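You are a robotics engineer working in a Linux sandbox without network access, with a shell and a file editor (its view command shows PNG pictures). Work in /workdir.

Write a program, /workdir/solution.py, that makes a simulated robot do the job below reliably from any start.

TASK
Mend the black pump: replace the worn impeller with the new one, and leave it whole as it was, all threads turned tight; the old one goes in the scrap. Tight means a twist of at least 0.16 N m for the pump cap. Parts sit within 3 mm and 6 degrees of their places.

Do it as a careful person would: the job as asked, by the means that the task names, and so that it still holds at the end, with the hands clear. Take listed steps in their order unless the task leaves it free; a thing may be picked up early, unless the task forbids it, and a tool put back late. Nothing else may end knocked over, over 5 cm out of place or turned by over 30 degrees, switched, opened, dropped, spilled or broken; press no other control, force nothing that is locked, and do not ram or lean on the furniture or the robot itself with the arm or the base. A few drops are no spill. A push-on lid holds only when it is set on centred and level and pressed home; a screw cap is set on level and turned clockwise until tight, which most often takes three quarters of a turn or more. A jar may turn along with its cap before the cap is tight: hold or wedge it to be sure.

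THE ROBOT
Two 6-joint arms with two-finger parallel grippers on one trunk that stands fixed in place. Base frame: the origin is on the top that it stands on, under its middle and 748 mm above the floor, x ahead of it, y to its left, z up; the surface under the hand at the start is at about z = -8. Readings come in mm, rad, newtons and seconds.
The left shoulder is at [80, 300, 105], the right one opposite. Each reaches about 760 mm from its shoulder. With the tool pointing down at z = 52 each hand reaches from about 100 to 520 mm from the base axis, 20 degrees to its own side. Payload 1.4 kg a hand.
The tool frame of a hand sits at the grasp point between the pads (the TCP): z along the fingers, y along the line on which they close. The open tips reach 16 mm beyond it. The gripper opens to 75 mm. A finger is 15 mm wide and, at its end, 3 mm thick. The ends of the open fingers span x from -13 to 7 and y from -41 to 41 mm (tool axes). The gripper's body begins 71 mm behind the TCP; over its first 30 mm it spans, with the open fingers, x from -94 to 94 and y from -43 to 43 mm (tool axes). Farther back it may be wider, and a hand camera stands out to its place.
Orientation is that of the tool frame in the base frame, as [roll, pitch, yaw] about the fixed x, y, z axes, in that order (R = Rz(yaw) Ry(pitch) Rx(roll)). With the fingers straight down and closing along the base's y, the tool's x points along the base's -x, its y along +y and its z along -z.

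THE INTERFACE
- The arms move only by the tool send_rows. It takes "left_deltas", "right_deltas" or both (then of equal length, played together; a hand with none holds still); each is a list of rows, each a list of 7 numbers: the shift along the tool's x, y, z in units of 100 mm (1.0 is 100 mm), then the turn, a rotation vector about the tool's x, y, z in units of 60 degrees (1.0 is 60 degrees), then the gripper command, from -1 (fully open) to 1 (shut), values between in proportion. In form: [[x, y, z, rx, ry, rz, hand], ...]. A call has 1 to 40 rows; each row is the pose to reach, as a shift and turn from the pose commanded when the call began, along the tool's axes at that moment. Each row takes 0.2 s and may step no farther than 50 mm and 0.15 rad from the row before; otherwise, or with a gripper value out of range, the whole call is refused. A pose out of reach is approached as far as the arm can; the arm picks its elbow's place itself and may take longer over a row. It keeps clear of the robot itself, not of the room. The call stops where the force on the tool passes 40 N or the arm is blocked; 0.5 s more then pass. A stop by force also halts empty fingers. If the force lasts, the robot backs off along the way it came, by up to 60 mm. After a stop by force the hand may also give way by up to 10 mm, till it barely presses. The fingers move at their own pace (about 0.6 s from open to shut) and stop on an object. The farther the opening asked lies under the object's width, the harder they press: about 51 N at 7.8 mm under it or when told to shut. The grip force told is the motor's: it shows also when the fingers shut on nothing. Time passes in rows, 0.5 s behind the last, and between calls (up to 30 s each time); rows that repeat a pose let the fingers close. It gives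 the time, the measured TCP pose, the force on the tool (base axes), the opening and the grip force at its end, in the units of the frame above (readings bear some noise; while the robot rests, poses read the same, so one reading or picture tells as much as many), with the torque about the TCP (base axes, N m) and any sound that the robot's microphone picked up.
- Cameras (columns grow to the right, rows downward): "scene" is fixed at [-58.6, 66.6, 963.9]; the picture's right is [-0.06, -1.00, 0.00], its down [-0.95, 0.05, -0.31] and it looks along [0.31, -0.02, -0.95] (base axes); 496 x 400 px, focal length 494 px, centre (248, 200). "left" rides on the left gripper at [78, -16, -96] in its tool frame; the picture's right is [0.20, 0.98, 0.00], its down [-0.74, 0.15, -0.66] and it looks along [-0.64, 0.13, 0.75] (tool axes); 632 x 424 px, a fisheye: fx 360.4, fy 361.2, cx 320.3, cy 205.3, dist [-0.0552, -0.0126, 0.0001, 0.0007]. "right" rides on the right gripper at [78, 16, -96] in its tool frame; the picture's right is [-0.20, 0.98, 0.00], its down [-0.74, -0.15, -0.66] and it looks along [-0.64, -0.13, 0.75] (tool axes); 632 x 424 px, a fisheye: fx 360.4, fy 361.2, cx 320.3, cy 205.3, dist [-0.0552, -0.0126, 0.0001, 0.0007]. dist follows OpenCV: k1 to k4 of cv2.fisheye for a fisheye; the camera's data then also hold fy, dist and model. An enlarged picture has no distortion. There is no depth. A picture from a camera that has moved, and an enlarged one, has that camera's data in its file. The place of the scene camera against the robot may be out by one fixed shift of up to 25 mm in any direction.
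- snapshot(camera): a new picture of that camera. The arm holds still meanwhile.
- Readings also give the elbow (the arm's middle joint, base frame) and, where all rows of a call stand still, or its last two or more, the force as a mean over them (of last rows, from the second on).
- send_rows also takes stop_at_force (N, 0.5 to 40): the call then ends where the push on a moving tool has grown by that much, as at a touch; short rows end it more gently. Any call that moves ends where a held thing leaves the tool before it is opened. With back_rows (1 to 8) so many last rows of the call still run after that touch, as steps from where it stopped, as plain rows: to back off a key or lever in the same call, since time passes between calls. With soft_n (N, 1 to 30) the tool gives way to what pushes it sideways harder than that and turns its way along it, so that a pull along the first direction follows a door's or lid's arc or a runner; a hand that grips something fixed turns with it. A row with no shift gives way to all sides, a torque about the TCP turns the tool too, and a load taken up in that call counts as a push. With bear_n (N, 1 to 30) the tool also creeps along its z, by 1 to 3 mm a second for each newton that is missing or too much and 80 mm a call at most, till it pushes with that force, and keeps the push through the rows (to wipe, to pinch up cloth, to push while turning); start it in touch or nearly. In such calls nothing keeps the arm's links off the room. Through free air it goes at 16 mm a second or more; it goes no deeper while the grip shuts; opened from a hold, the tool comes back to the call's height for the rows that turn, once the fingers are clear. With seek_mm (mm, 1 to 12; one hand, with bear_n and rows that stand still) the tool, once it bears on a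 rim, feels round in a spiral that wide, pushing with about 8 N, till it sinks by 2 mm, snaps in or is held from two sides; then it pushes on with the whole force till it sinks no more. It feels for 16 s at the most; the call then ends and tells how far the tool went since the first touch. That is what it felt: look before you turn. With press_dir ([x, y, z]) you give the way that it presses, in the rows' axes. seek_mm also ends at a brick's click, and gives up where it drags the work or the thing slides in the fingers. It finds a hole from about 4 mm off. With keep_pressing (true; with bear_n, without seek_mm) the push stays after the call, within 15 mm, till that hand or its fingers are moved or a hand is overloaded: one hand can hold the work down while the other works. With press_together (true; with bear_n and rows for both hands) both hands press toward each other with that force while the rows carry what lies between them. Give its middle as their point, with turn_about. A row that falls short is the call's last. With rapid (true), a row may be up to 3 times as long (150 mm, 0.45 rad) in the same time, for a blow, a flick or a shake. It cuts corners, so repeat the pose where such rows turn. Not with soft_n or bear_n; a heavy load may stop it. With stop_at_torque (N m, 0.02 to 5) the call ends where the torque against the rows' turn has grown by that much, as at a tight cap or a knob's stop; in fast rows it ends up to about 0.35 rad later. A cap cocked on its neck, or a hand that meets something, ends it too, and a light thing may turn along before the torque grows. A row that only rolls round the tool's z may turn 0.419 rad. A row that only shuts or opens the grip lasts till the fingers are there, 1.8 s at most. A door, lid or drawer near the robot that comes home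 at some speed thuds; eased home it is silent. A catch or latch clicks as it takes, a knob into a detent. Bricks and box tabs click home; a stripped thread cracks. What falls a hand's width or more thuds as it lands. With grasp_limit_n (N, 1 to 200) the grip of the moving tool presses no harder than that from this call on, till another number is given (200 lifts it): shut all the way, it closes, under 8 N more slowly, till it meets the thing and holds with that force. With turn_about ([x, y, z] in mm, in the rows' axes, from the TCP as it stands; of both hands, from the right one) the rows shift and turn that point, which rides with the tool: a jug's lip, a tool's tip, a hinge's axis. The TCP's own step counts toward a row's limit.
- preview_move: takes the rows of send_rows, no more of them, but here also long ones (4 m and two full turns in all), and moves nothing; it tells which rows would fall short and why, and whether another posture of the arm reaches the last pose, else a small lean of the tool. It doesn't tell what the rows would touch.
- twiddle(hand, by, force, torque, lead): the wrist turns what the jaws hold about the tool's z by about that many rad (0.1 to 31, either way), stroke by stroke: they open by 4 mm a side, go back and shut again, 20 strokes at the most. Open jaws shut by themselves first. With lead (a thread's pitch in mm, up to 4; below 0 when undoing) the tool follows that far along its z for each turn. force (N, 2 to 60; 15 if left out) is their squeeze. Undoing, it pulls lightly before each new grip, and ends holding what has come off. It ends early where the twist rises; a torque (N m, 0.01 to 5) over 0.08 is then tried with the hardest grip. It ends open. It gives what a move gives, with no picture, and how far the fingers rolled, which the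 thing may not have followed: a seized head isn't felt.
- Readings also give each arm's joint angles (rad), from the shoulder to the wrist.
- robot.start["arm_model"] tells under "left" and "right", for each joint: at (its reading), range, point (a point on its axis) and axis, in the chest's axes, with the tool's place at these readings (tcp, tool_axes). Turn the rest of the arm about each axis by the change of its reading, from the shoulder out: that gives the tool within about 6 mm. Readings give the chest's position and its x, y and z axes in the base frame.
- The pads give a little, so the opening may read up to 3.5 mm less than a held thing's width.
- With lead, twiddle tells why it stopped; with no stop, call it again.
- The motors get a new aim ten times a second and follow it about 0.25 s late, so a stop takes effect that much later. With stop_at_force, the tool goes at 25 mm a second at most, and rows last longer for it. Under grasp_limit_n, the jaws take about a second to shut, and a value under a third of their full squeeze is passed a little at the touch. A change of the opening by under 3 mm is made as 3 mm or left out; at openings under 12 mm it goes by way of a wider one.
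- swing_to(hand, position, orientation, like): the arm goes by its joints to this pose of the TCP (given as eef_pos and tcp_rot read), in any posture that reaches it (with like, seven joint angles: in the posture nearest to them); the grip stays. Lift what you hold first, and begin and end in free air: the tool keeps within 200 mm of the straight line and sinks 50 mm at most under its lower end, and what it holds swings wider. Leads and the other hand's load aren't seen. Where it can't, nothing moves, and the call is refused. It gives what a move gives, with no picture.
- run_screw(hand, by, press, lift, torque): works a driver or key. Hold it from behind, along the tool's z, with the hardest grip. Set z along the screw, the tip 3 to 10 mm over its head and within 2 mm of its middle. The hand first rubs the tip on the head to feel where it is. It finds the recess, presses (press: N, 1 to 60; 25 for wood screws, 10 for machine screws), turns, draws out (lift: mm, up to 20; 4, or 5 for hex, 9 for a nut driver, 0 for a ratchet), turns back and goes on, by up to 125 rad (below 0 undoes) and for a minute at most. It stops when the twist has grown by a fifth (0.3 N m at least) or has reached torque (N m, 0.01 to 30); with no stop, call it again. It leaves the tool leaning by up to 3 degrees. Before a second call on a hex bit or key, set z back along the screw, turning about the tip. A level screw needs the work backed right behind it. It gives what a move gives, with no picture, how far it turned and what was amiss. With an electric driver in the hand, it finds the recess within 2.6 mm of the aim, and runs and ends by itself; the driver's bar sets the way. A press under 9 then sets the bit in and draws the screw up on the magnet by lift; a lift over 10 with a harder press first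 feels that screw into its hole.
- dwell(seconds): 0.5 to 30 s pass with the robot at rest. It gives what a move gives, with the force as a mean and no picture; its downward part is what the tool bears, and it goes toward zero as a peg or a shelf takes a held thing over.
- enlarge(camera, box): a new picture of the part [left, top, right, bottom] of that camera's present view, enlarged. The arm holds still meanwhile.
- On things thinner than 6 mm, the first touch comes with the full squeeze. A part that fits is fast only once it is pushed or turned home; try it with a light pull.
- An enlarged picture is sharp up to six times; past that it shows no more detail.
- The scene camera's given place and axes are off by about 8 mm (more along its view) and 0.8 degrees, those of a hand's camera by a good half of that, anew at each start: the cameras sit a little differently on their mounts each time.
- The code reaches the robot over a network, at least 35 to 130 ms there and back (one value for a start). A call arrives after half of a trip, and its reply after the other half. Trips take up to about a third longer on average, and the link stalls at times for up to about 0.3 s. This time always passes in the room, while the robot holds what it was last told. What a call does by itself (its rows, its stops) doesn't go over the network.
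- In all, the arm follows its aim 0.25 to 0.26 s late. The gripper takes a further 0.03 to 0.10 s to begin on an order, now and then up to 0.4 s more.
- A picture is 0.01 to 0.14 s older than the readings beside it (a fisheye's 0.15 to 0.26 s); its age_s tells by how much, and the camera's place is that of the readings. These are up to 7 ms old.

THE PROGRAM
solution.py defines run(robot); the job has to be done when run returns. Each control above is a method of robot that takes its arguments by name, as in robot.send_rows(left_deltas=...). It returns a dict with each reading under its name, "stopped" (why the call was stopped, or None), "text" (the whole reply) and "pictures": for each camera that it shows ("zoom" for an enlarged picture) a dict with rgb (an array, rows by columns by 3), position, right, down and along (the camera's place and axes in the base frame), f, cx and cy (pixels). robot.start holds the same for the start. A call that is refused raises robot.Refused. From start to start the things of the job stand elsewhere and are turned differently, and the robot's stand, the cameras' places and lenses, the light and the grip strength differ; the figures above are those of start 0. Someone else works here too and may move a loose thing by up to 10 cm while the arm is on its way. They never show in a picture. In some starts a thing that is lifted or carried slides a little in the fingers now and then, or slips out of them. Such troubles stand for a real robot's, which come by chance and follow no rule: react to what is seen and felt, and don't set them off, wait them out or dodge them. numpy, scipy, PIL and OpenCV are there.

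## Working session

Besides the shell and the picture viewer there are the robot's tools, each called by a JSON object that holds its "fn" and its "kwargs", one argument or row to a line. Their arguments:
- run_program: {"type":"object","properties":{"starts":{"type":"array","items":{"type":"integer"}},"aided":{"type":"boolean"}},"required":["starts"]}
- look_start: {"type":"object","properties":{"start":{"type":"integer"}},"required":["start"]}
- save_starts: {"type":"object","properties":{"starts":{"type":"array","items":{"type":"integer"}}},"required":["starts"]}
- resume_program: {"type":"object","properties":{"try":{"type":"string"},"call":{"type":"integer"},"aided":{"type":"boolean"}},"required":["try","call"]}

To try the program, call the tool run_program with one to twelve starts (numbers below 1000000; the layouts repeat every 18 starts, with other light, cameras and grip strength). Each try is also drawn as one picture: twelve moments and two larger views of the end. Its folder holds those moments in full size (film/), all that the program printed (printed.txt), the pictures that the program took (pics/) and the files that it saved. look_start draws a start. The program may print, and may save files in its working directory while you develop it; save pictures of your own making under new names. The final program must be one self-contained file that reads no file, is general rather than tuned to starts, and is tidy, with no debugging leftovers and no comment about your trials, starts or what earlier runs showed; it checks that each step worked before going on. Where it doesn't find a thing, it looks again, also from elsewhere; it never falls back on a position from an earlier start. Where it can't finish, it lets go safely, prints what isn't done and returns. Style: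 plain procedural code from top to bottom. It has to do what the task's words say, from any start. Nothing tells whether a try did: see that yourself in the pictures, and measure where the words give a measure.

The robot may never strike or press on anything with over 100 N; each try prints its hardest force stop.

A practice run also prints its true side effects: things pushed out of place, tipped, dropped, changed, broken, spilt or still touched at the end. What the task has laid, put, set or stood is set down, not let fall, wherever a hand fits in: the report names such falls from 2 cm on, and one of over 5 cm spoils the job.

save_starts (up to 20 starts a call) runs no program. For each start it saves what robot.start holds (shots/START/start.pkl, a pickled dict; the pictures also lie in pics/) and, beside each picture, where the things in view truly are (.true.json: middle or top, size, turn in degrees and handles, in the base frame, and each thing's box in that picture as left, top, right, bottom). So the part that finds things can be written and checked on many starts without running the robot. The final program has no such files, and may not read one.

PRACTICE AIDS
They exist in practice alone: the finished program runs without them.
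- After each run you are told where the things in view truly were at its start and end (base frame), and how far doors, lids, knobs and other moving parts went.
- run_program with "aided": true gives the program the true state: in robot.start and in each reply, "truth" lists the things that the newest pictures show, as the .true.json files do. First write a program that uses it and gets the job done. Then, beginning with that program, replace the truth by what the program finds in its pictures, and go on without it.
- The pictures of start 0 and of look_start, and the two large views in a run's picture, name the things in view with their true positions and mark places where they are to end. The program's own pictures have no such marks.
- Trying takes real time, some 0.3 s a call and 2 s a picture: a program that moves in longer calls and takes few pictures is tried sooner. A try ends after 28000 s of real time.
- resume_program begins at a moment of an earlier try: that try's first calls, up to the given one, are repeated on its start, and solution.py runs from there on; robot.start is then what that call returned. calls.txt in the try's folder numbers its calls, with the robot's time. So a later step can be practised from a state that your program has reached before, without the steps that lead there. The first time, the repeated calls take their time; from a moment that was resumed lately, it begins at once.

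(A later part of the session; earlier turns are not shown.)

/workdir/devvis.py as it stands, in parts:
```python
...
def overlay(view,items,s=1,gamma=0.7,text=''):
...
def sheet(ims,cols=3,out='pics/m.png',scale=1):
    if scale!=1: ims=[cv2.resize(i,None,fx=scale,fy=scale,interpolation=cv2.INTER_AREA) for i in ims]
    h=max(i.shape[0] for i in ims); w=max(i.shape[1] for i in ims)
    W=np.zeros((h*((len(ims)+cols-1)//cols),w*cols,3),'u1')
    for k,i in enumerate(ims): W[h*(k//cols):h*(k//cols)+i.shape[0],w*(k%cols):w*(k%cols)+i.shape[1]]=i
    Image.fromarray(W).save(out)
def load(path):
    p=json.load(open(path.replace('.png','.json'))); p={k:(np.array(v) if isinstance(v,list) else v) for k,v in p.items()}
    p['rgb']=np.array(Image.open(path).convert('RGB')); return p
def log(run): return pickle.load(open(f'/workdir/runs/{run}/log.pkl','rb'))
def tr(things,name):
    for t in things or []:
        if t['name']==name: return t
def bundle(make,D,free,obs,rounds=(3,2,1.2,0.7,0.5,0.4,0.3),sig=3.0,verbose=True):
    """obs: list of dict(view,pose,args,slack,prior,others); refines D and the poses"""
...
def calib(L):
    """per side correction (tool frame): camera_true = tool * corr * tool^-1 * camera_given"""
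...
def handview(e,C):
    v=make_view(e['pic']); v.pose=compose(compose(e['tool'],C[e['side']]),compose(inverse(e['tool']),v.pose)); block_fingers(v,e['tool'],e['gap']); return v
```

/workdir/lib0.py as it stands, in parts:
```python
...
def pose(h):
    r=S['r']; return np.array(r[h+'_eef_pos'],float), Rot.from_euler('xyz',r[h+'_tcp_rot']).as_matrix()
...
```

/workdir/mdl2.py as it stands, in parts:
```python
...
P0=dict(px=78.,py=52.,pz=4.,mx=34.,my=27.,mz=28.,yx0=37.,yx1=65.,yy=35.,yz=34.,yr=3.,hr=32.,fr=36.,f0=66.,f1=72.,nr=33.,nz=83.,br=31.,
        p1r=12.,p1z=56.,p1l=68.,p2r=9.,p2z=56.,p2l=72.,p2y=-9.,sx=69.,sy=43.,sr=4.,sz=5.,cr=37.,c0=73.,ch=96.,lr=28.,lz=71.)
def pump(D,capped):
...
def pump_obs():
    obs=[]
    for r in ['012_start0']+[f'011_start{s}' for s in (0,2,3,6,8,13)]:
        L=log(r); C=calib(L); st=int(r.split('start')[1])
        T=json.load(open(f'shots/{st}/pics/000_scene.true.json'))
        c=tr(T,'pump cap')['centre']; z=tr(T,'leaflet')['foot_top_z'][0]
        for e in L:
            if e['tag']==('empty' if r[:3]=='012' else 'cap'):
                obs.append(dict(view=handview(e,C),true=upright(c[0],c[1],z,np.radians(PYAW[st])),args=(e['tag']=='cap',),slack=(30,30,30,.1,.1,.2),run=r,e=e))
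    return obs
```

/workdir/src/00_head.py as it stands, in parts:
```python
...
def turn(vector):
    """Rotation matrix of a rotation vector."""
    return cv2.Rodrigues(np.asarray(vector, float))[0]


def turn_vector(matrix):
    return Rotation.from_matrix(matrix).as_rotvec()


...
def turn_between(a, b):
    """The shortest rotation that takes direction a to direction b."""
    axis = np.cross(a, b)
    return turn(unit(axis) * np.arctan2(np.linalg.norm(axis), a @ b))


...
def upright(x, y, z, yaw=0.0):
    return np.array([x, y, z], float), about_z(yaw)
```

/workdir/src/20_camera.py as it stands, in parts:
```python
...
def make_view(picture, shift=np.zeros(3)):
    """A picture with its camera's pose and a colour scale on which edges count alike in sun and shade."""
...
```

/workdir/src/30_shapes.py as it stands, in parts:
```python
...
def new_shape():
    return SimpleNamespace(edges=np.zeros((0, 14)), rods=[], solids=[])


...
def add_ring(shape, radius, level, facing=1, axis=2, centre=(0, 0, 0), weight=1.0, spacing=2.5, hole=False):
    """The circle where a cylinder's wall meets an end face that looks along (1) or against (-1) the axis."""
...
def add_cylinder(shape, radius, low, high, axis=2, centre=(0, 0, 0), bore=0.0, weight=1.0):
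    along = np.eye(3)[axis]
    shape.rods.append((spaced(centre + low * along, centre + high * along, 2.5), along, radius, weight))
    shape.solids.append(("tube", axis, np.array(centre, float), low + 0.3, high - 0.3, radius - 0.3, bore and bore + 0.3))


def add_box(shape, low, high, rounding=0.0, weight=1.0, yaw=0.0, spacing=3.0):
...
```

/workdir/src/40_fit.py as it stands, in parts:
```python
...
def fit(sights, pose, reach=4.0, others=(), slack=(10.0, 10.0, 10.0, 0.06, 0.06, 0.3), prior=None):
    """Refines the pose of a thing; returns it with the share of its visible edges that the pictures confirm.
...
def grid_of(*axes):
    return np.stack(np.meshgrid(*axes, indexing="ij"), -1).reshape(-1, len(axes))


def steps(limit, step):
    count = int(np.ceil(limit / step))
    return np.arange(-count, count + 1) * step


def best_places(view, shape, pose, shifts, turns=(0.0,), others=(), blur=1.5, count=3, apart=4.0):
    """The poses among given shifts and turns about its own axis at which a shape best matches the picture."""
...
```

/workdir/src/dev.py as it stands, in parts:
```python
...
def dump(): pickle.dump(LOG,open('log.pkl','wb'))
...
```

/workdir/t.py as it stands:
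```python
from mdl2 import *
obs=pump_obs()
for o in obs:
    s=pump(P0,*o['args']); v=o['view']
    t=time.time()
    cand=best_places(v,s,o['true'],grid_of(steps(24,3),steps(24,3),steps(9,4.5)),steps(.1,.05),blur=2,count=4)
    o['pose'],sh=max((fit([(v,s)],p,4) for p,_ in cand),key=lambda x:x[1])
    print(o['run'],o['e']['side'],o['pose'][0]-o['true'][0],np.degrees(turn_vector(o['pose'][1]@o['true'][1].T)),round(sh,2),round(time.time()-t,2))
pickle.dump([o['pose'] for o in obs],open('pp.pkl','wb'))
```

```bash
cd /workdir && cat >> devvis.py <<'E'
def truths(st):
    T={}
    for f in glob.glob(f'/workdir/shots/{st}/pics/*.true.json'):
        for t in json.load(open(f))['things']: T[t['name']]=t
    return list(T.values())
E
sed -i "s#T=json.load(open(f'shots/{st}/pics/000_scene.true.json'))#T=truths(st)#" mdl2.py && python t.py
```

```text
012_start0 left [-1.93 -3.96  2.04] [-1.81  0.28  0.49] 0.5 0.4
012_start0 left [ 1.66 -2.5   0.96] [-0.32 -1.56  0.63] 0.47 0.45
012_start0 left [-1.17 -1.97 -1.36] [-0.93  0.17  0.56] 0.43 0.44
012_start0 left [-0.09 -5.81  1.38] [-1.32 -0.09  0.2 ] 0.48 0.44
012_start0 left [-2.35 -2.89 -0.83] [ 0.01 -0.29  0.11] 0.44 0.43
012_start0 left [-1.57 -2.18 -0.82] [-1.23  0.15  0.45] 0.48 0.45
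012_start0 left [-0.09 -1.38 -0.74] [0.5  0.16 1.15] 0.49 0.44
012_start0 left [-1.28 -3.94  1.04] [-1.43  0.24  0.5 ] 0.54 0.46
012_start0 right [-3.89 -1.54  3.04] [ 0.94  1.43 -0.57] 0.43 0.42
012_start0 right [-1.33 -5.59  2.58] [-1.8   1.23  0.1 ] 0.42 0.4
012_start0 right [-0.78 -7.67  4.64] [-0.44  1.58 -1.13] 0.47 0.42
011_start0 left [-1.53 -3.72  1.38] [-1.25  0.27  0.09] 0.61 0.36
011_start0 left [-0.65 -3.8   0.76] [-0.99  0.14  0.17] 0.66 0.39
011_start0 left [-0.37 -1.71  0.11] [0.16 0.35 0.26] 0.6 0.35
011_start0 left [-0.63 -3.75  0.23] [-0.99  0.19  0.26] 0.66 0.37
011_start0 left [-2.89 -4.02 -0.47] [-1.04  0.88  0.42] 0.6 0.36
011_start0 left [-2.66 -2.28 -0.78] [-0.68  1.08  0.12] 0.59 0.35
011_start0 left [-0.76 -3.27 -0.13] [-1.2   0.62  0.68] 0.61 0.29
011_start2 right [-1.03  3.52 -0.  ] [ 0.46 -0.36 -5.71] 0.62 0.32
011_start2 right [-1.83 -0.14  0.54] [ 0.46 -0.29 -6.21] 0.63 0.36
011_start2 right [-2.52 -1.32  1.2 ] [ 1.04  0.14 -5.94] 0.56 0.3
011_start2 right [-1.85  2.28  0.12] [ 0.52 -0.4  -5.57] 0.59 0.32
011_start2 right [2.25 1.2  0.87] [ 0.3  -0.06 -6.13] 0.57 0.31
011_start2 right [ 4.81 -0.91  1.42] [ 0.29 -0.06 -5.99] 0.56 0.33
011_start2 right [0.58 1.66 0.97] [ 0.28 -0.19 -5.99] 0.59 0.32
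011_start3 right [7.68 0.24 0.19] [-0.5  -3.32 -2.82] 0.61 0.3
011_start3 right [5.3  1.74 1.56] [-0.24 -3.1  -2.42] 0.66 0.32
011_start3 right [ 4.77 -0.21  3.23] [ 0.32 -2.2  -2.55] 0.61 0.3
011_start3 right [ 7.61  0.19 -0.21] [-0.3  -3.32 -2.71] 0.65 0.31
011_start3 right [ 8.73 -2.25 -0.34] [-0.93 -3.06 -2.63] 0.57 0.31
011_start3 right [ 8.87 -4.83  0.53] [-1.25 -2.69 -2.73] 0.54 0.32
011_start3 right [ 5.43  1.28 -2.62] [-0.73 -2.72 -2.23] 0.62 0.35
011_start6 right [-9.76  3.4  -0.59] [ 0.8   3.55 -3.99] 0.56 0.35
011_start6 right [-12.77  -2.13  -1.87] [ 0.    3.94 -3.53] 0.62 0.37
011_start6 right [-13.19  -5.62  -4.11] [ 0.26  4.34 -4.18] 0.54 0.35
011_start6 right [-11.37  -1.82  -0.88] [ 0.2   3.7  -4.78] 0.6 0.37
011_start6 right [-5.86  4.56 -0.61] [ 1.03  3.21 -4.58] 0.56 0.32
011_start6 right [-6.85  2.76 -2.53] [ 0.89  3.37 -4.83] 0.54 0.34
011_start6 right [-8.5   3.49 -1.28] [ 0.73  3.52 -4.46] 0.53 0.39
011_start8 left [-3.42 14.    1.02] [1.63 2.43 1.6 ] 0.55 0.37
011_start8 left [-3.32 12.95 -0.78] [2.41 2.3  1.69] 0.49 0.34
011_start8 left [-1.68 14.69 -2.96] [2.65 2.55 1.88] 0.54 0.38
011_start8 left [-2.44 13.82 -0.17] [1.74 2.58 2.08] 0.54 0.43
011_start8 left [-1.83 18.37 -0.33] [1.99 2.55 1.9 ] 0.56 0.37
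011_start8 left [-1.69 19.69 -2.68] [2.26 2.99 1.62] 0.56 0.37
011_start8 left [-3.28 15.18  0.73] [1.64 2.46 1.59] 0.57 0.42
011_start13 left [-1.19 10.43  2.28] [1.76 0.62 4.31] 0.61 0.37
011_start13 left [-1.55 10.08  0.22] [2.39 1.18 4.2 ] 0.58 0.35
011_start13 left [-1.01  9.72 -1.27] [2.06 1.65 4.04] 0.57 0.3
011_start13 left [-0.27  8.23  1.62] [1.89 0.72 4.22] 0.59 0.33
011_start13 left [-0.54 13.25  2.02] [1.32 0.81 5.17] 0.57 0.33
011_start13 left [ 1.09 16.22  0.58] [1.36 1.07 4.82] 0.55 0.4
011_start13 left [-3.13 10.03  2.09] [1.6  0.86 4.34] 0.55 0.39
```

```bash
cd /workdir && cat > t.py <<'E'
from mdl2 import *
obs=pump_obs()
for o,p in zip(obs,pickle.load(open('pp.pkl','rb'))): o['pose']=p
free=[k for k in P0 if k not in('cr',)]
D=bundle(pump,P0,free,obs,rounds=(1.5,1.2,1,0.7,0.5,0.4,0.3,0.3))
pickle.dump((D,[o['pose'] for o in obs]),open('pD.pkl','wb'))
sheet([overlay(o['view'],[(pump(D,*o['args']),o['pose'])],s=1.4) for o in [obs[i] for i in (1,3,5,9)]],2)
sheet([overlay(o['view'],[(pump(D,*o['args']),o['pose'])],s=1.4) for o in [obs[i] for i in (12,23,34,43)]],2,'pics/m2.png')
E
time python t.py
```

```text
1.5 share 0.559 step 2.39
1.2 share 0.624 step 1.38
1 share 0.656 step 0.97
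0.7 share 0.687 step 0.89
0.5 share 0.701 step 1.00
0.4 share 0.712 step 0.56
0.3 share 0.718 step 0.43
0.3 share 0.720 step 0.35
px=77.56(0.10) py=51.53(0.07) pz=0.08(0.33) mx=34.18(0.07) my=26.69(0.07) mz=28.47(0.38) yx0=36.36(0.07) yx1=63.60(0.09) yy=33.69(0.08) yz=34.29(0.36) yr=3.84(0.27) hr=32.17(0.06) fr=36.94(0.03) f0=68.90(0.38) f1=68.89(0.38) nr=33.17(0.04) nz=78.22(0.36) br=30.42(0.04) p1r=10.79(0.03) p1z=51.56(0.35) p1l=66.79(0.06) p2r=8.01(0.05) p2z=52.38(0.36) p2l=70.21(0.11) p2y=-10.47(0.06) sx=67.67(0.11) sy=41.89(0.08) sr=4.02(0.05) sz=0.81(0.37) c0=69.24(0.36) ch=91.35(0.37) lr=28.41(3.00) lz=68.95(3.00)
real	0m37.892s
user	0m37.253s
sys	0m0.738s
```

View /workdir/pics/m.png

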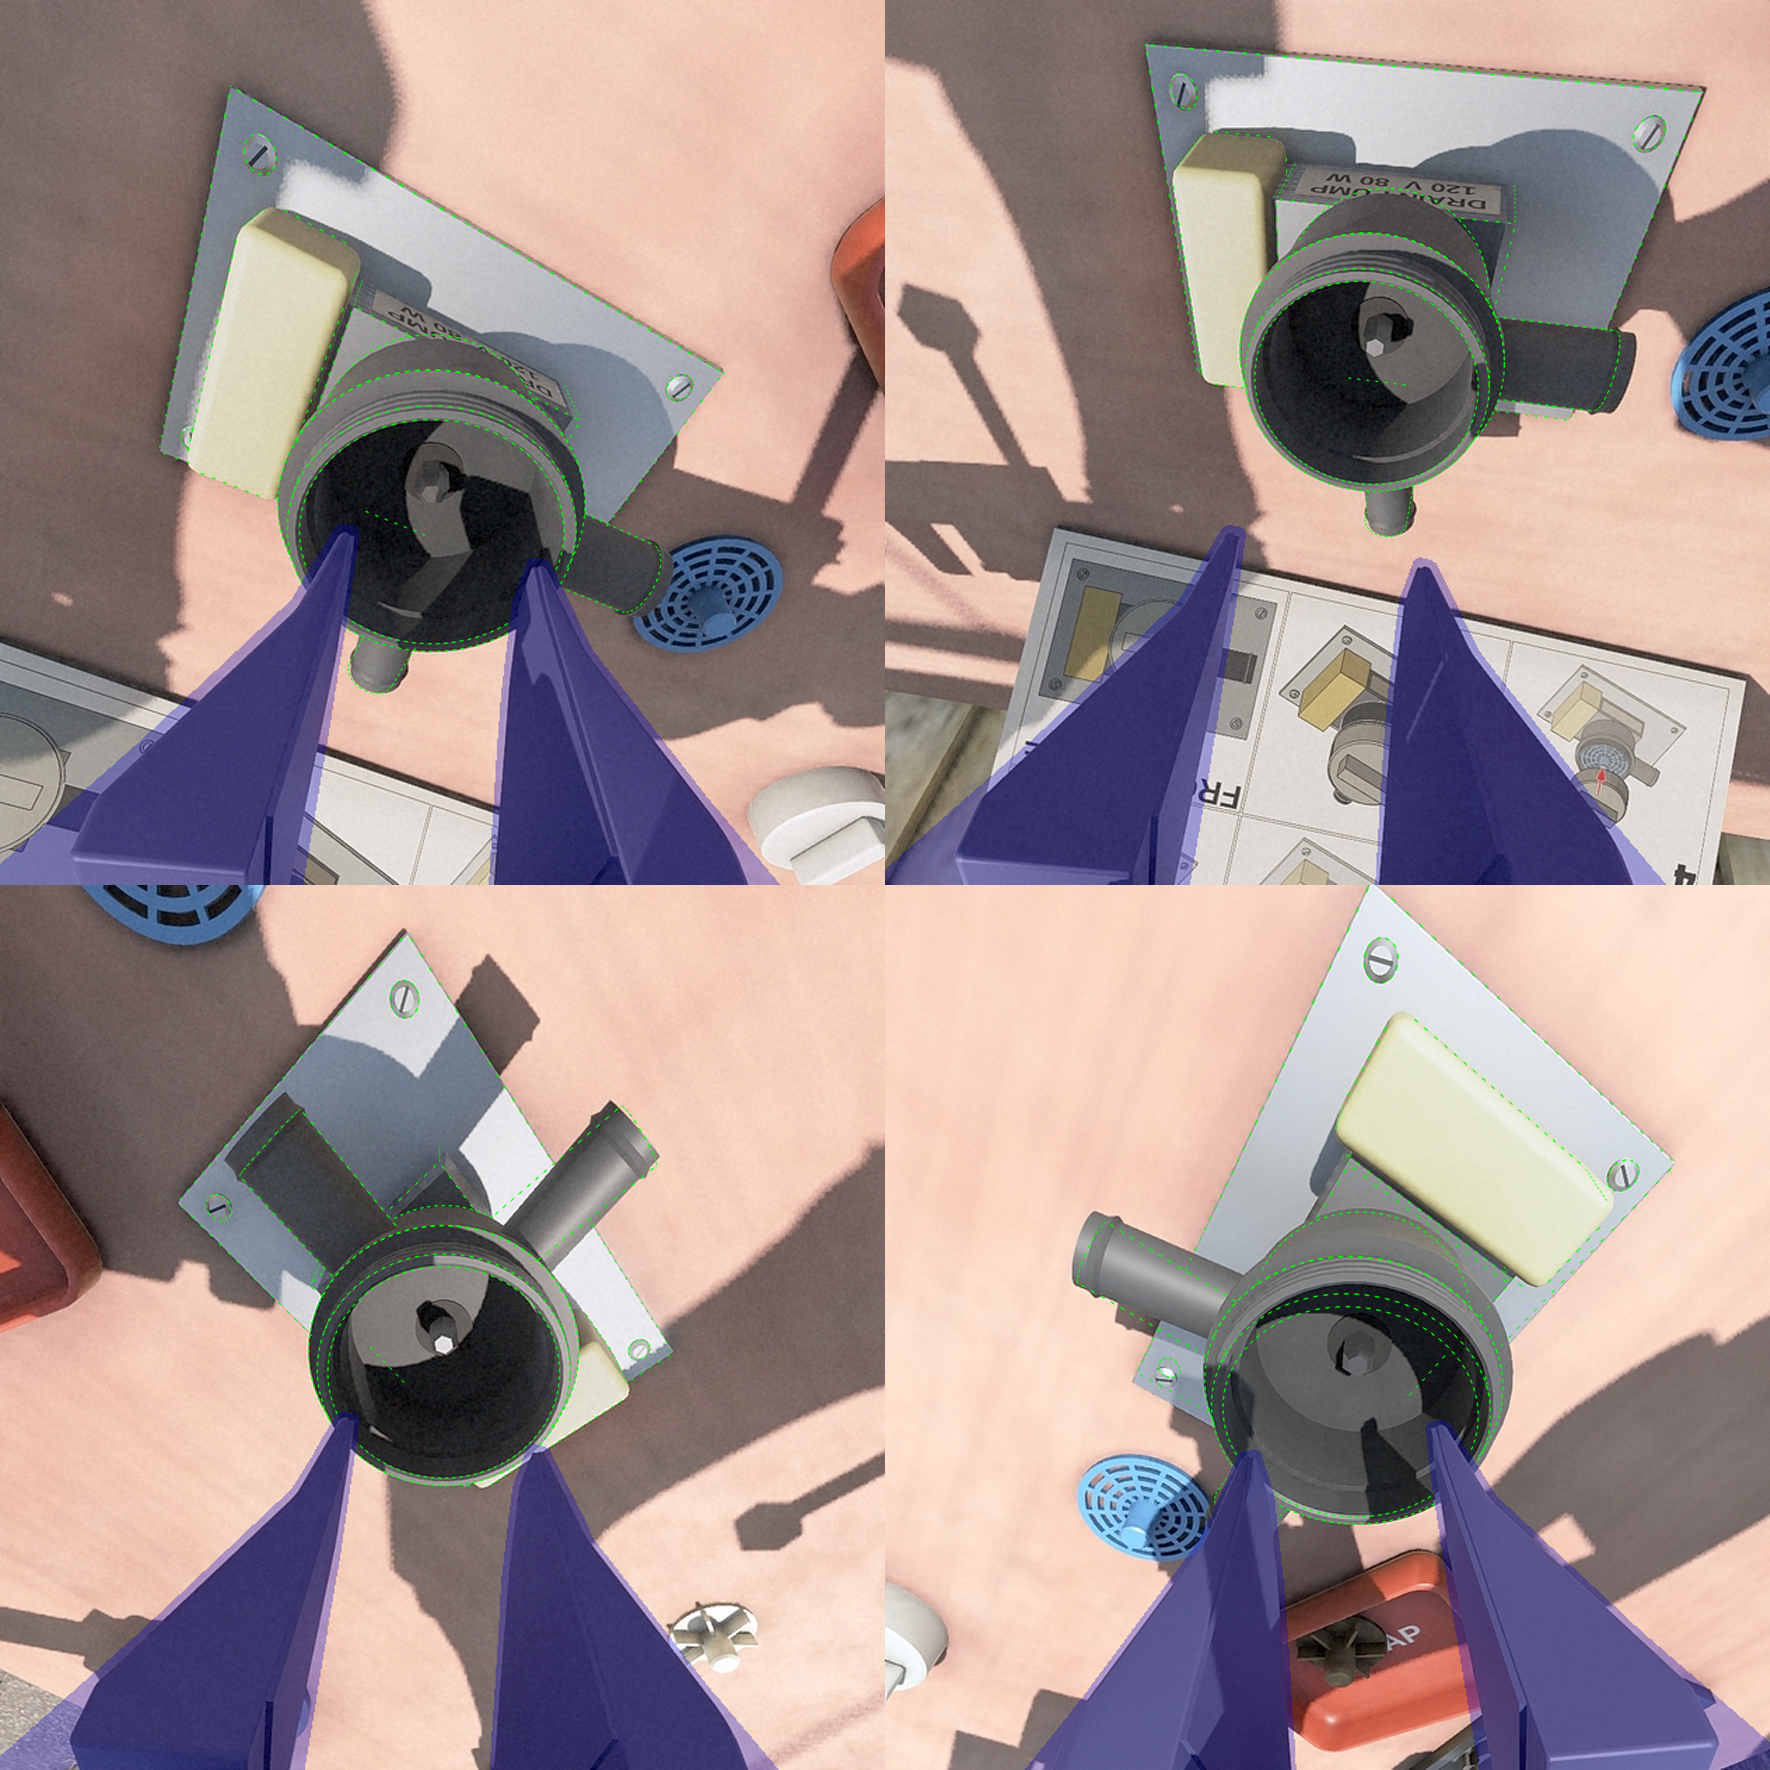

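```bash
cd /workdir && cat > t.py <<'E'
from mdl2 import *
L=log('012_start0')
ims=[]
for i,c in ((20,(290,240)),(30,(335,345)),(15,(310,370)),(16,(310,335))):
    im=overlay(make_view(L[i]['pic']),[],gamma=0.55)
    ims.append(cv2.resize(im[c[1]-140:c[1]+140,c[0]-140:c[0]+140],None,fx=3,fy=3,interpolation=cv2.INTER_CUBIC))
sheet(ims,2)
im=overlay(make_view(L[7]['pic']),[],gamma=0.55)[280:632,160:512]
sheet([cv2.resize(im,None,fx=2.5,fy=2.5,interpolation=cv2.INTER_CUBIC)],1,'pics/m2.png')
E
python t.py
```

```text
(no output)
```

View /workdir/pics/m.png

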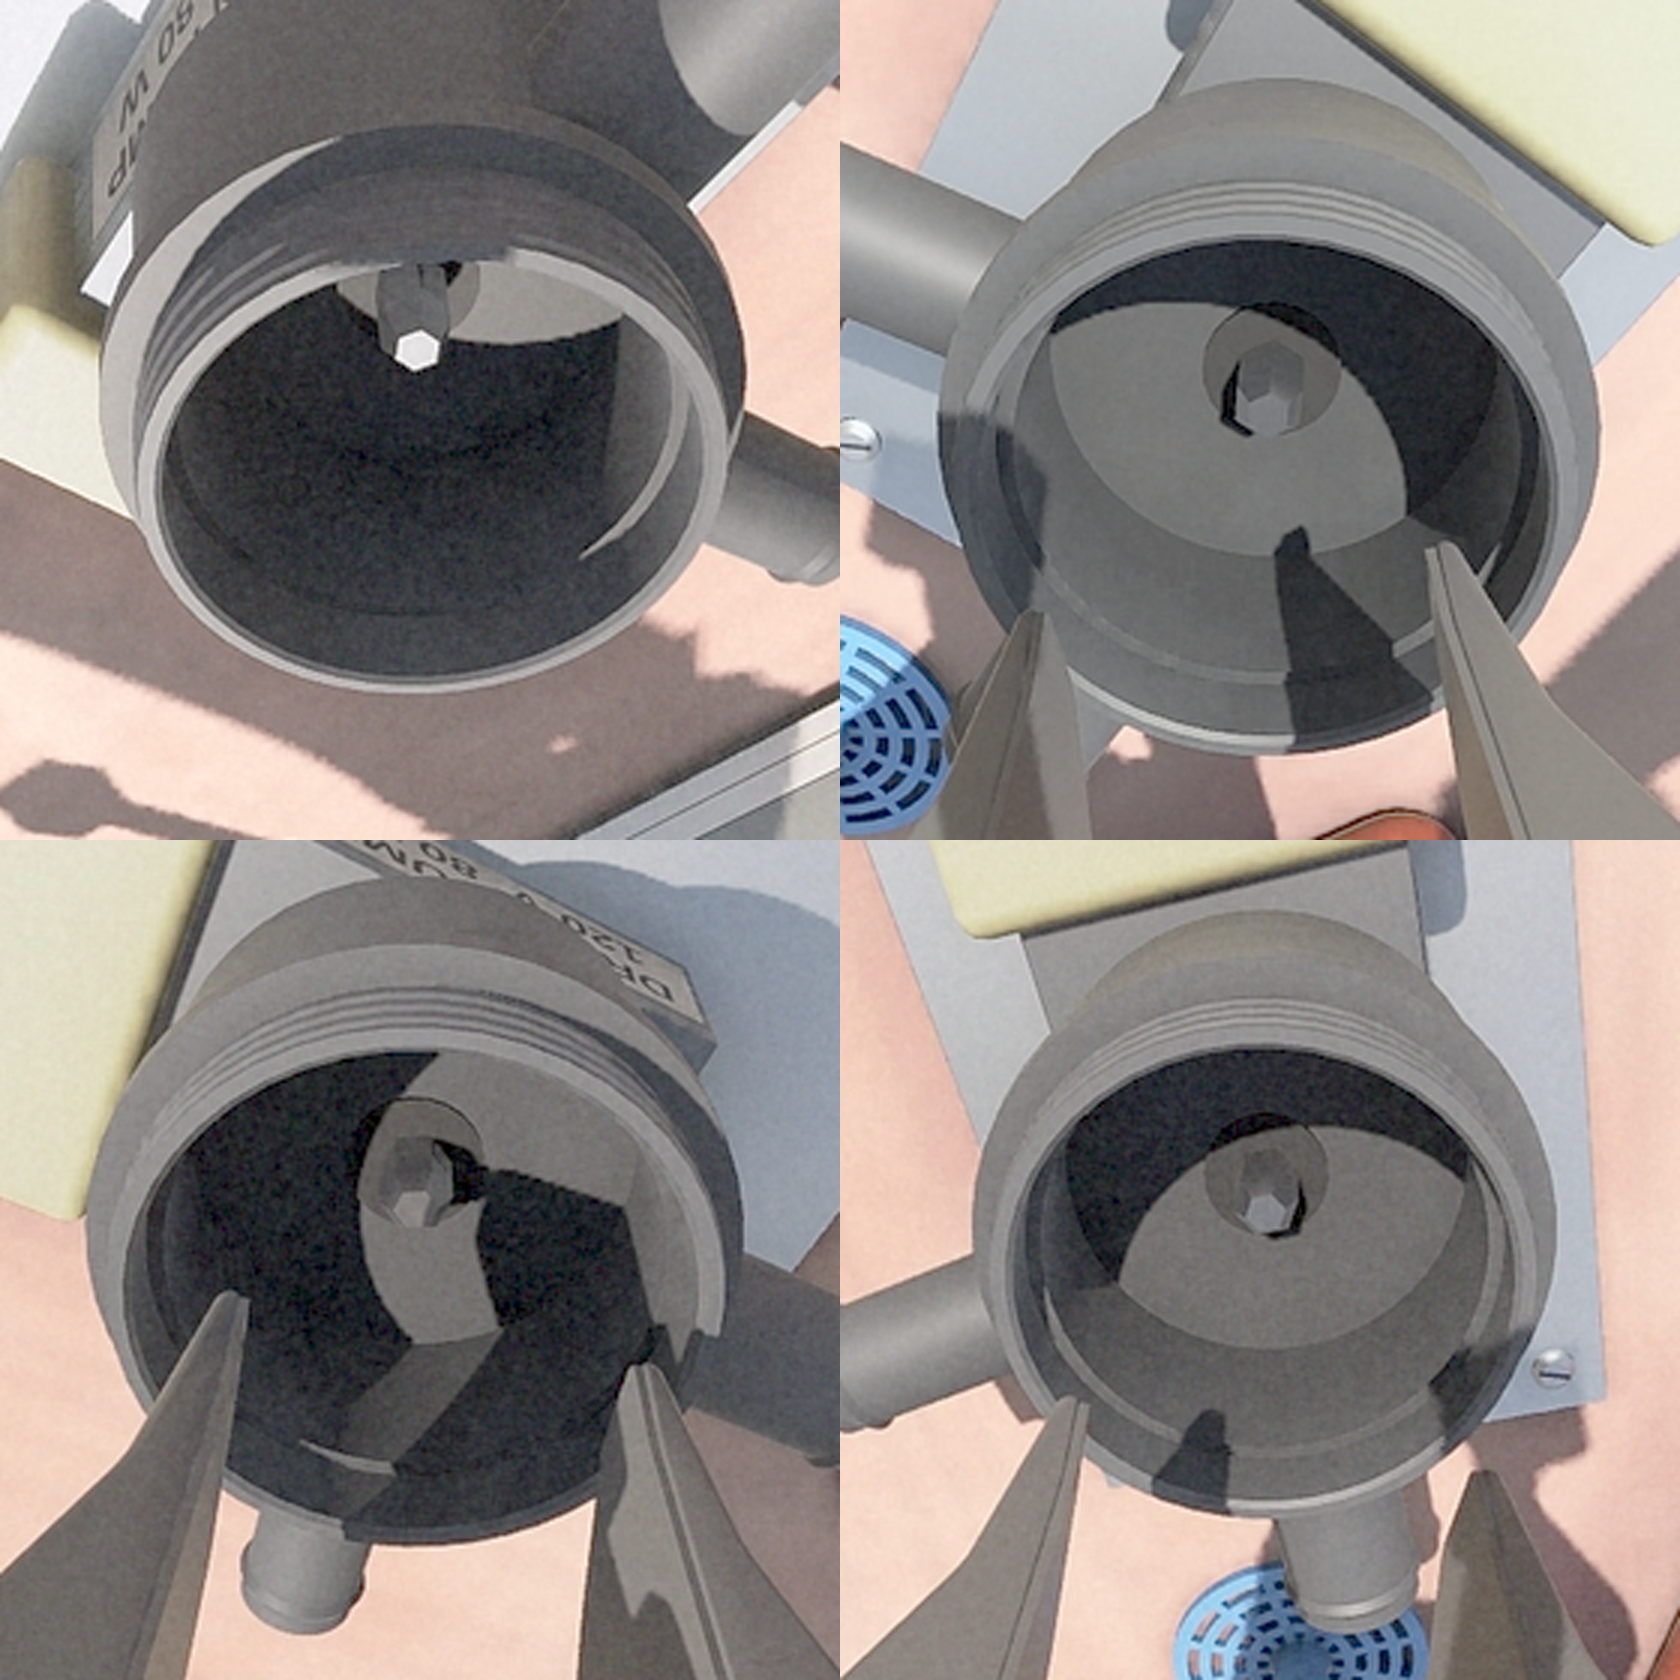

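```bash
cd /workdir && cat > mdl2.py <<'E'
from devvis import *
P0=dict(px=78.,py=52.,mx0=-31.,mx1=34.,my=27.,mz=31.,yx0=36.4,yx1=63.6,yy=34.,yz=37.,yr=3.8,hr=32.,fr=37.,f1=72.,nr=33.,nz=82.5,br=31.,bz=82.,
        p1r=11.,p1z=55.,p1l=70.,p2r=8.,p2z=55.,p2l=71.,p2y=-11.,sx=68.,sy=42.,sr=4.,sz=4.,cr=37.,c0=72.3,ch=94.5,lr=29.,lz=71.,hz=31.)
def pump(D,capped):
    d=SimpleNamespace(**D); s=new_shape()
    add_box(s,(-d.px,-d.py,0),(d.px,d.py,3),spacing=3.9)
    add_box(s,(d.mx0,-d.my,3),(d.mx1,d.my,d.mz),weight=0.6,spacing=3.3)
    add_box(s,(d.yx0,-d.yy,3),(d.yx1,d.yy,d.yz),rounding=d.yr,spacing=3.1)
    add_cylinder(s,d.hr,d.hz,d.f1); add_ring(s,d.hr,d.hz,-1,weight=.5)
    add_cylinder(s,d.fr,d.f1-1,d.f1,bore=28); add_ring(s,d.fr,d.f1)
    add_cylinder(s,d.p1r,-d.p1l,-32,axis=0,centre=(0,0,d.p1z))
    add_cylinder(s,d.p2r,32,d.p2l,axis=1,centre=(d.p2y,0,d.p2z))
    add_ring(s,d.p1r,-d.p1l,-1,axis=0,centre=(0,0,d.p1z)); add_ring(s,d.p2r,d.p2l,1,axis=1,centre=(d.p2y,0,d.p2z))
    for i in (1,-1):
        for j in (1,-1): add_ring(s,d.sr,d.sz,centre=(i*d.sx,j*d.sy,0),weight=.5)
    if capped:
        add_cylinder(s,d.cr,d.c0,d.ch); add_ring(s,d.cr,d.c0,-1); add_ring(s,d.cr,d.ch)
    else:
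        add_cylinder(s,d.nr,d.f1,d.nz-1,bore=d.br); add_ring(s,d.nr,d.nz); add_ring(s,d.br,d.bz,hole=True)
    return s
PYAW={0:-96,2:-44,3:-40,6:-87,8:-129,13:-95}
def pump_obs():
    obs=[]
    for r in ['012_start0']+[f'011_start{s}' for s in (0,2,3,6,8,13)]:
        L=log(r); C=calib(L); st=int(r.split('start')[1])
        T=truths(st)
        c=tr(T,'pump cap')['centre']; z=tr(T,'leaflet')['foot_top_z'][0]
        for e in L:
            if e['tag']==('empty' if r[:3]=='012' else 'cap'):
                obs.append(dict(view=handview(e,C),true=upright(c[0],c[1],z,np.radians(PYAW[st])),args=(e['tag']=='cap',),slack=(30,30,30,.1,.1,.2),run=r,e=e))
    return obs
E
cat > t.py <<'E'
from mdl2 import *
obs=pump_obs()
for o,p in zip(obs,pickle.load(open('pD.pkl','rb'))[1]): o['pose']=(p[0]-[0,0,3],p[1])
free=[k for k in P0 if k not in('cr','lr','lz')]
D=bundle(pump,P0,free,obs,rounds=(.8,0.7,0.5,0.4,0.3,0.3,.3))
pickle.dump((D,[o['pose'] for o in obs]),open('pD2.pkl','wb'))
sheet([overlay(o['view'],[(pump(D,*o['args']),o['pose'])],s=1.4) for o in [obs[i] for i in (6,9,23,43)]],2)
E
time python t.py
```

```text
0.8 share 0.660 step 1.08
0.7 share 0.692 step 1.35
0.5 share 0.698 step 1.00
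0.4 share 0.705 step 0.80
0.3 share 0.710 step 0.60
0.3 share 0.711 step 0.60
0.3 share 0.711 step 0.60
px=77.51(0.10) py=51.45(0.07) mx0=-31.68(0.07) mx1=34.24(0.09) my=26.67(0.05) mz=30.96(0.30) yx0=36.32(0.07) yx1=63.60(0.09) yy=33.68(0.08) yz=36.94(0.22) yr=3.75(0.27) hr=33.25(0.10) fr=36.96(0.03) f1=71.58(0.27) nr=33.05(0.05) nz=81.31(0.25) br=30.48(0.05) bz=80.44(0.26) p1r=10.78(0.03) p1z=54.11(0.21) p1l=70.24(0.07) p2r=8.27(0.05) p2z=54.83(0.22) p2l=70.18(0.11) p2y=-10.77(0.06) sx=67.65(0.10) sy=41.80(0.08) sr=4.08(0.04) sz=3.84(0.22) c0=71.96(0.24) ch=94.08(0.27) hz=36.85(0.50)
real	0m32.908s
user	0m32.077s
sys	0m0.713s
```

View /workdir/pics/m.png

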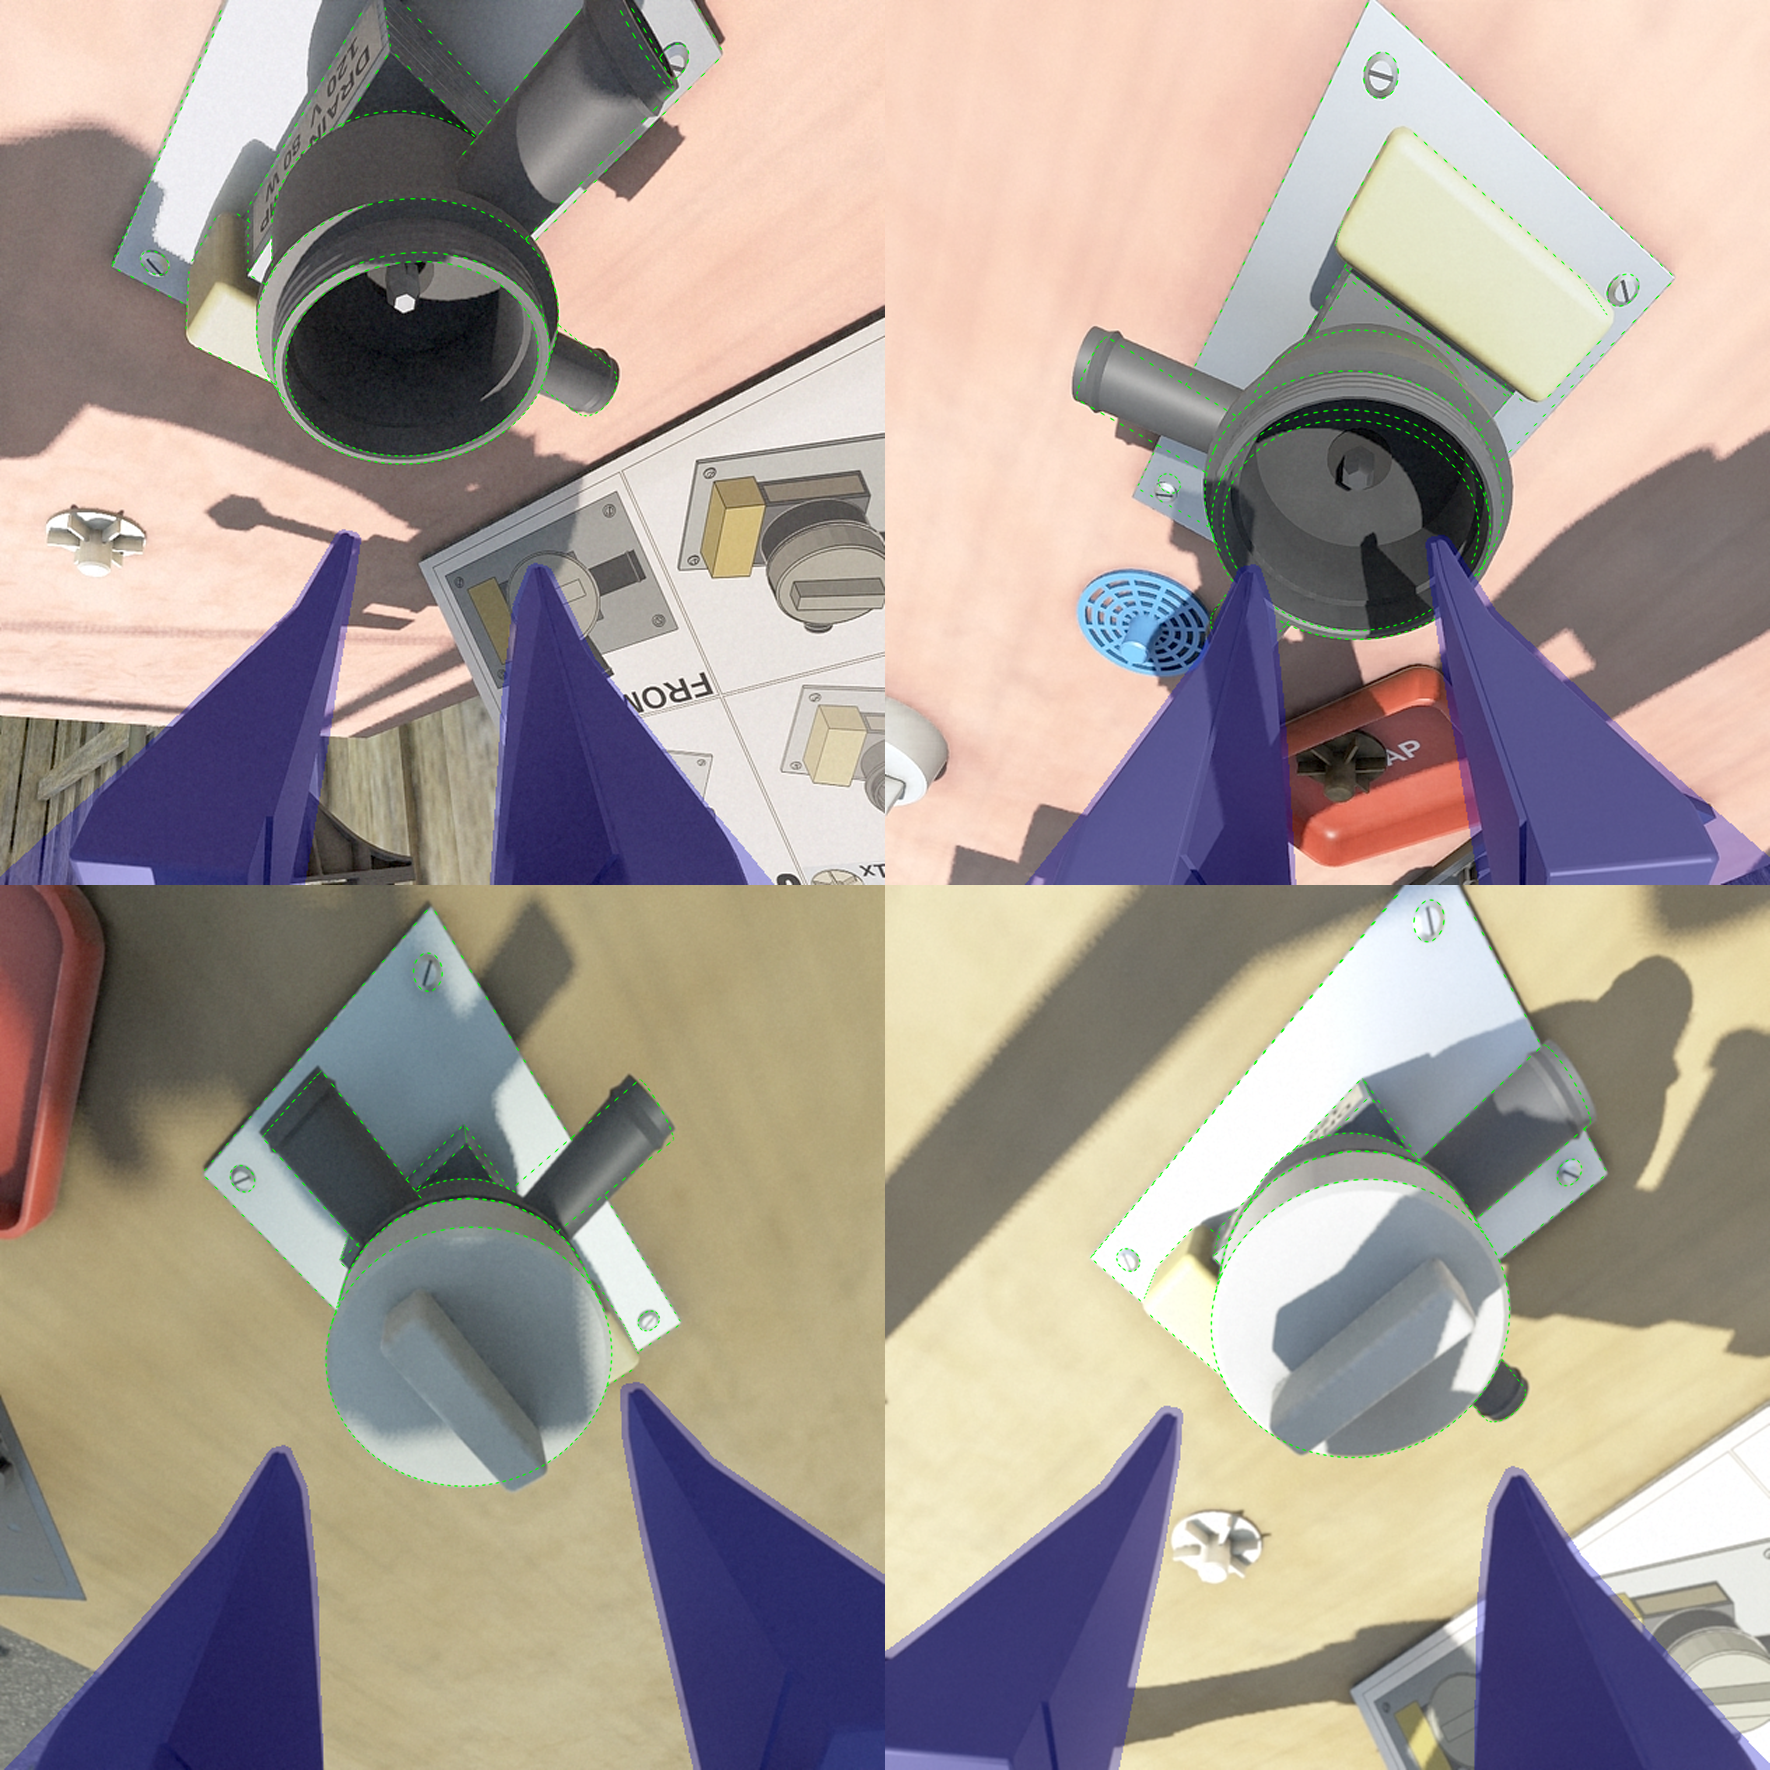

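```bash
cd /workdir && cat >> src/40_fit.py <<'E'
def locate(view, shape, pose, spread, turns=(0.0,), lean=0.05, others=(), yaw_slack=0.2):
    """Searches for a shape within spread (mm, level and upward) of a pose; gives the pose and its share."""
    step = max(1.2, spread[0] / 9)
    shifts = grid_of(steps(spread[0], step), steps(spread[0], step), steps(spread[1], 1.6 * step)) @ pose[1].T
    slack = (spread[0], spread[0], max(spread[1], 0.5), lean, lean, yaw_slack)

    def refined(start, reach):
        tilt = turn_between(start[1][:, 2], pose[1][:, 2])
        return fit([(view, shape)], start, reach, others, slack, (pose[0], tilt @ start[1]))

    places = best_places(view, shape, pose, shifts, turns, others, 0.6 * step, 4, 2 * step)
    best = max((refined(place, 1.3 * step + 1) for place, _ in places), key=lambda found: found[1], default=(pose, 0.0))
    if lean > 0.02 and best[1] > 0:
        for _ in range(2):
            position, axes = best[0]
            pivot = position + axes[:, 2] * shape.edges[:, 2].min()
            tilts = [turn(0.028 * np.array([np.cos(a), np.sin(a), 0])) for a in np.arange(6) * np.pi / 3]
            rivals = [refined((pivot + tilt @ (position - pivot), tilt @ axes), 1.5) for tilt in tilts]
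            rival = max(rivals, key=lambda found: found[1])
            if rival[1] < best[1] + 0.005:
                break
            best = rival
    return best


E
cat > t.py <<'E'
from mdl2 import *
obs=pump_obs()
D,PP=pickle.load(open('pD2.pkl','rb'))
for o,p in zip(obs,PP):
    s=pump(D,*o['args']); t=time.time()
    o['pose'],sh=locate(o['view'],s,o['true'],(24,9),steps(.1,.05))
    d=(o['pose'][0]+o['pose'][1][:,2]*82)-(p[0]+p[1][:,2]*82)
    if np.abs(d).max()>.3: print(o['run'],d,np.degrees(turn_vector(o['pose'][1]@p[1].T)),round(sh,2),round(fit([(o['view'],s)],p,1)[1],2),round(time.time()-t,2))
D['px']=78
free=[k for k in P0 if k not in('px','lr','lz')]
D=bundle(pump,D,free,obs,rounds=(.8,0.5,0.4,0.3,0.3,.3,.3))
pickle.dump((D,[o['pose'] for o in obs]),open('pD3.pkl','wb'))
E
time python t.py
```

```text
012_start0 [ 1.32 -5.17  3.57] [ 3.81  0.98 -0.02] 0.66 0.46 0.81
0.8 share 0.698 step 0.44
0.5 share 0.711 step 0.60
0.4 share 0.716 step 0.20
0.3 share 0.717 step 0.10
0.3 share 0.717 step 0.11
0.3 share 0.717 step 0.12
0.3 share 0.718 step 0.20
py=51.77(0.03) mx0=-31.89(0.06) mx1=34.46(0.08) my=26.85(0.05) mz=31.10(0.28) yx0=36.57(0.07) yx1=63.99(0.07) yy=33.90(0.08) yz=37.16(0.21) yr=3.75(0.27) hr=33.61(0.09) fr=37.21(0.04) f1=71.95(0.20) nr=33.30(0.06) nz=81.73(0.18) br=30.69(0.06) bz=80.89(0.18) p1r=10.85(0.03) p1z=54.46(0.16) p1l=71.36(0.08) p2r=8.43(0.05) p2z=55.02(0.19) p2l=70.63(0.12) p2y=-10.84(0.06) sx=68.07(0.07) sy=42.07(0.06) sr=4.11(0.04) sz=3.86(0.22) cr=37.25(0.05) c0=72.35(0.19) ch=94.59(0.17) hz=37.86(0.44)
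real	1m15.524s
user	1m14.145s
sys	0m1.183s
```

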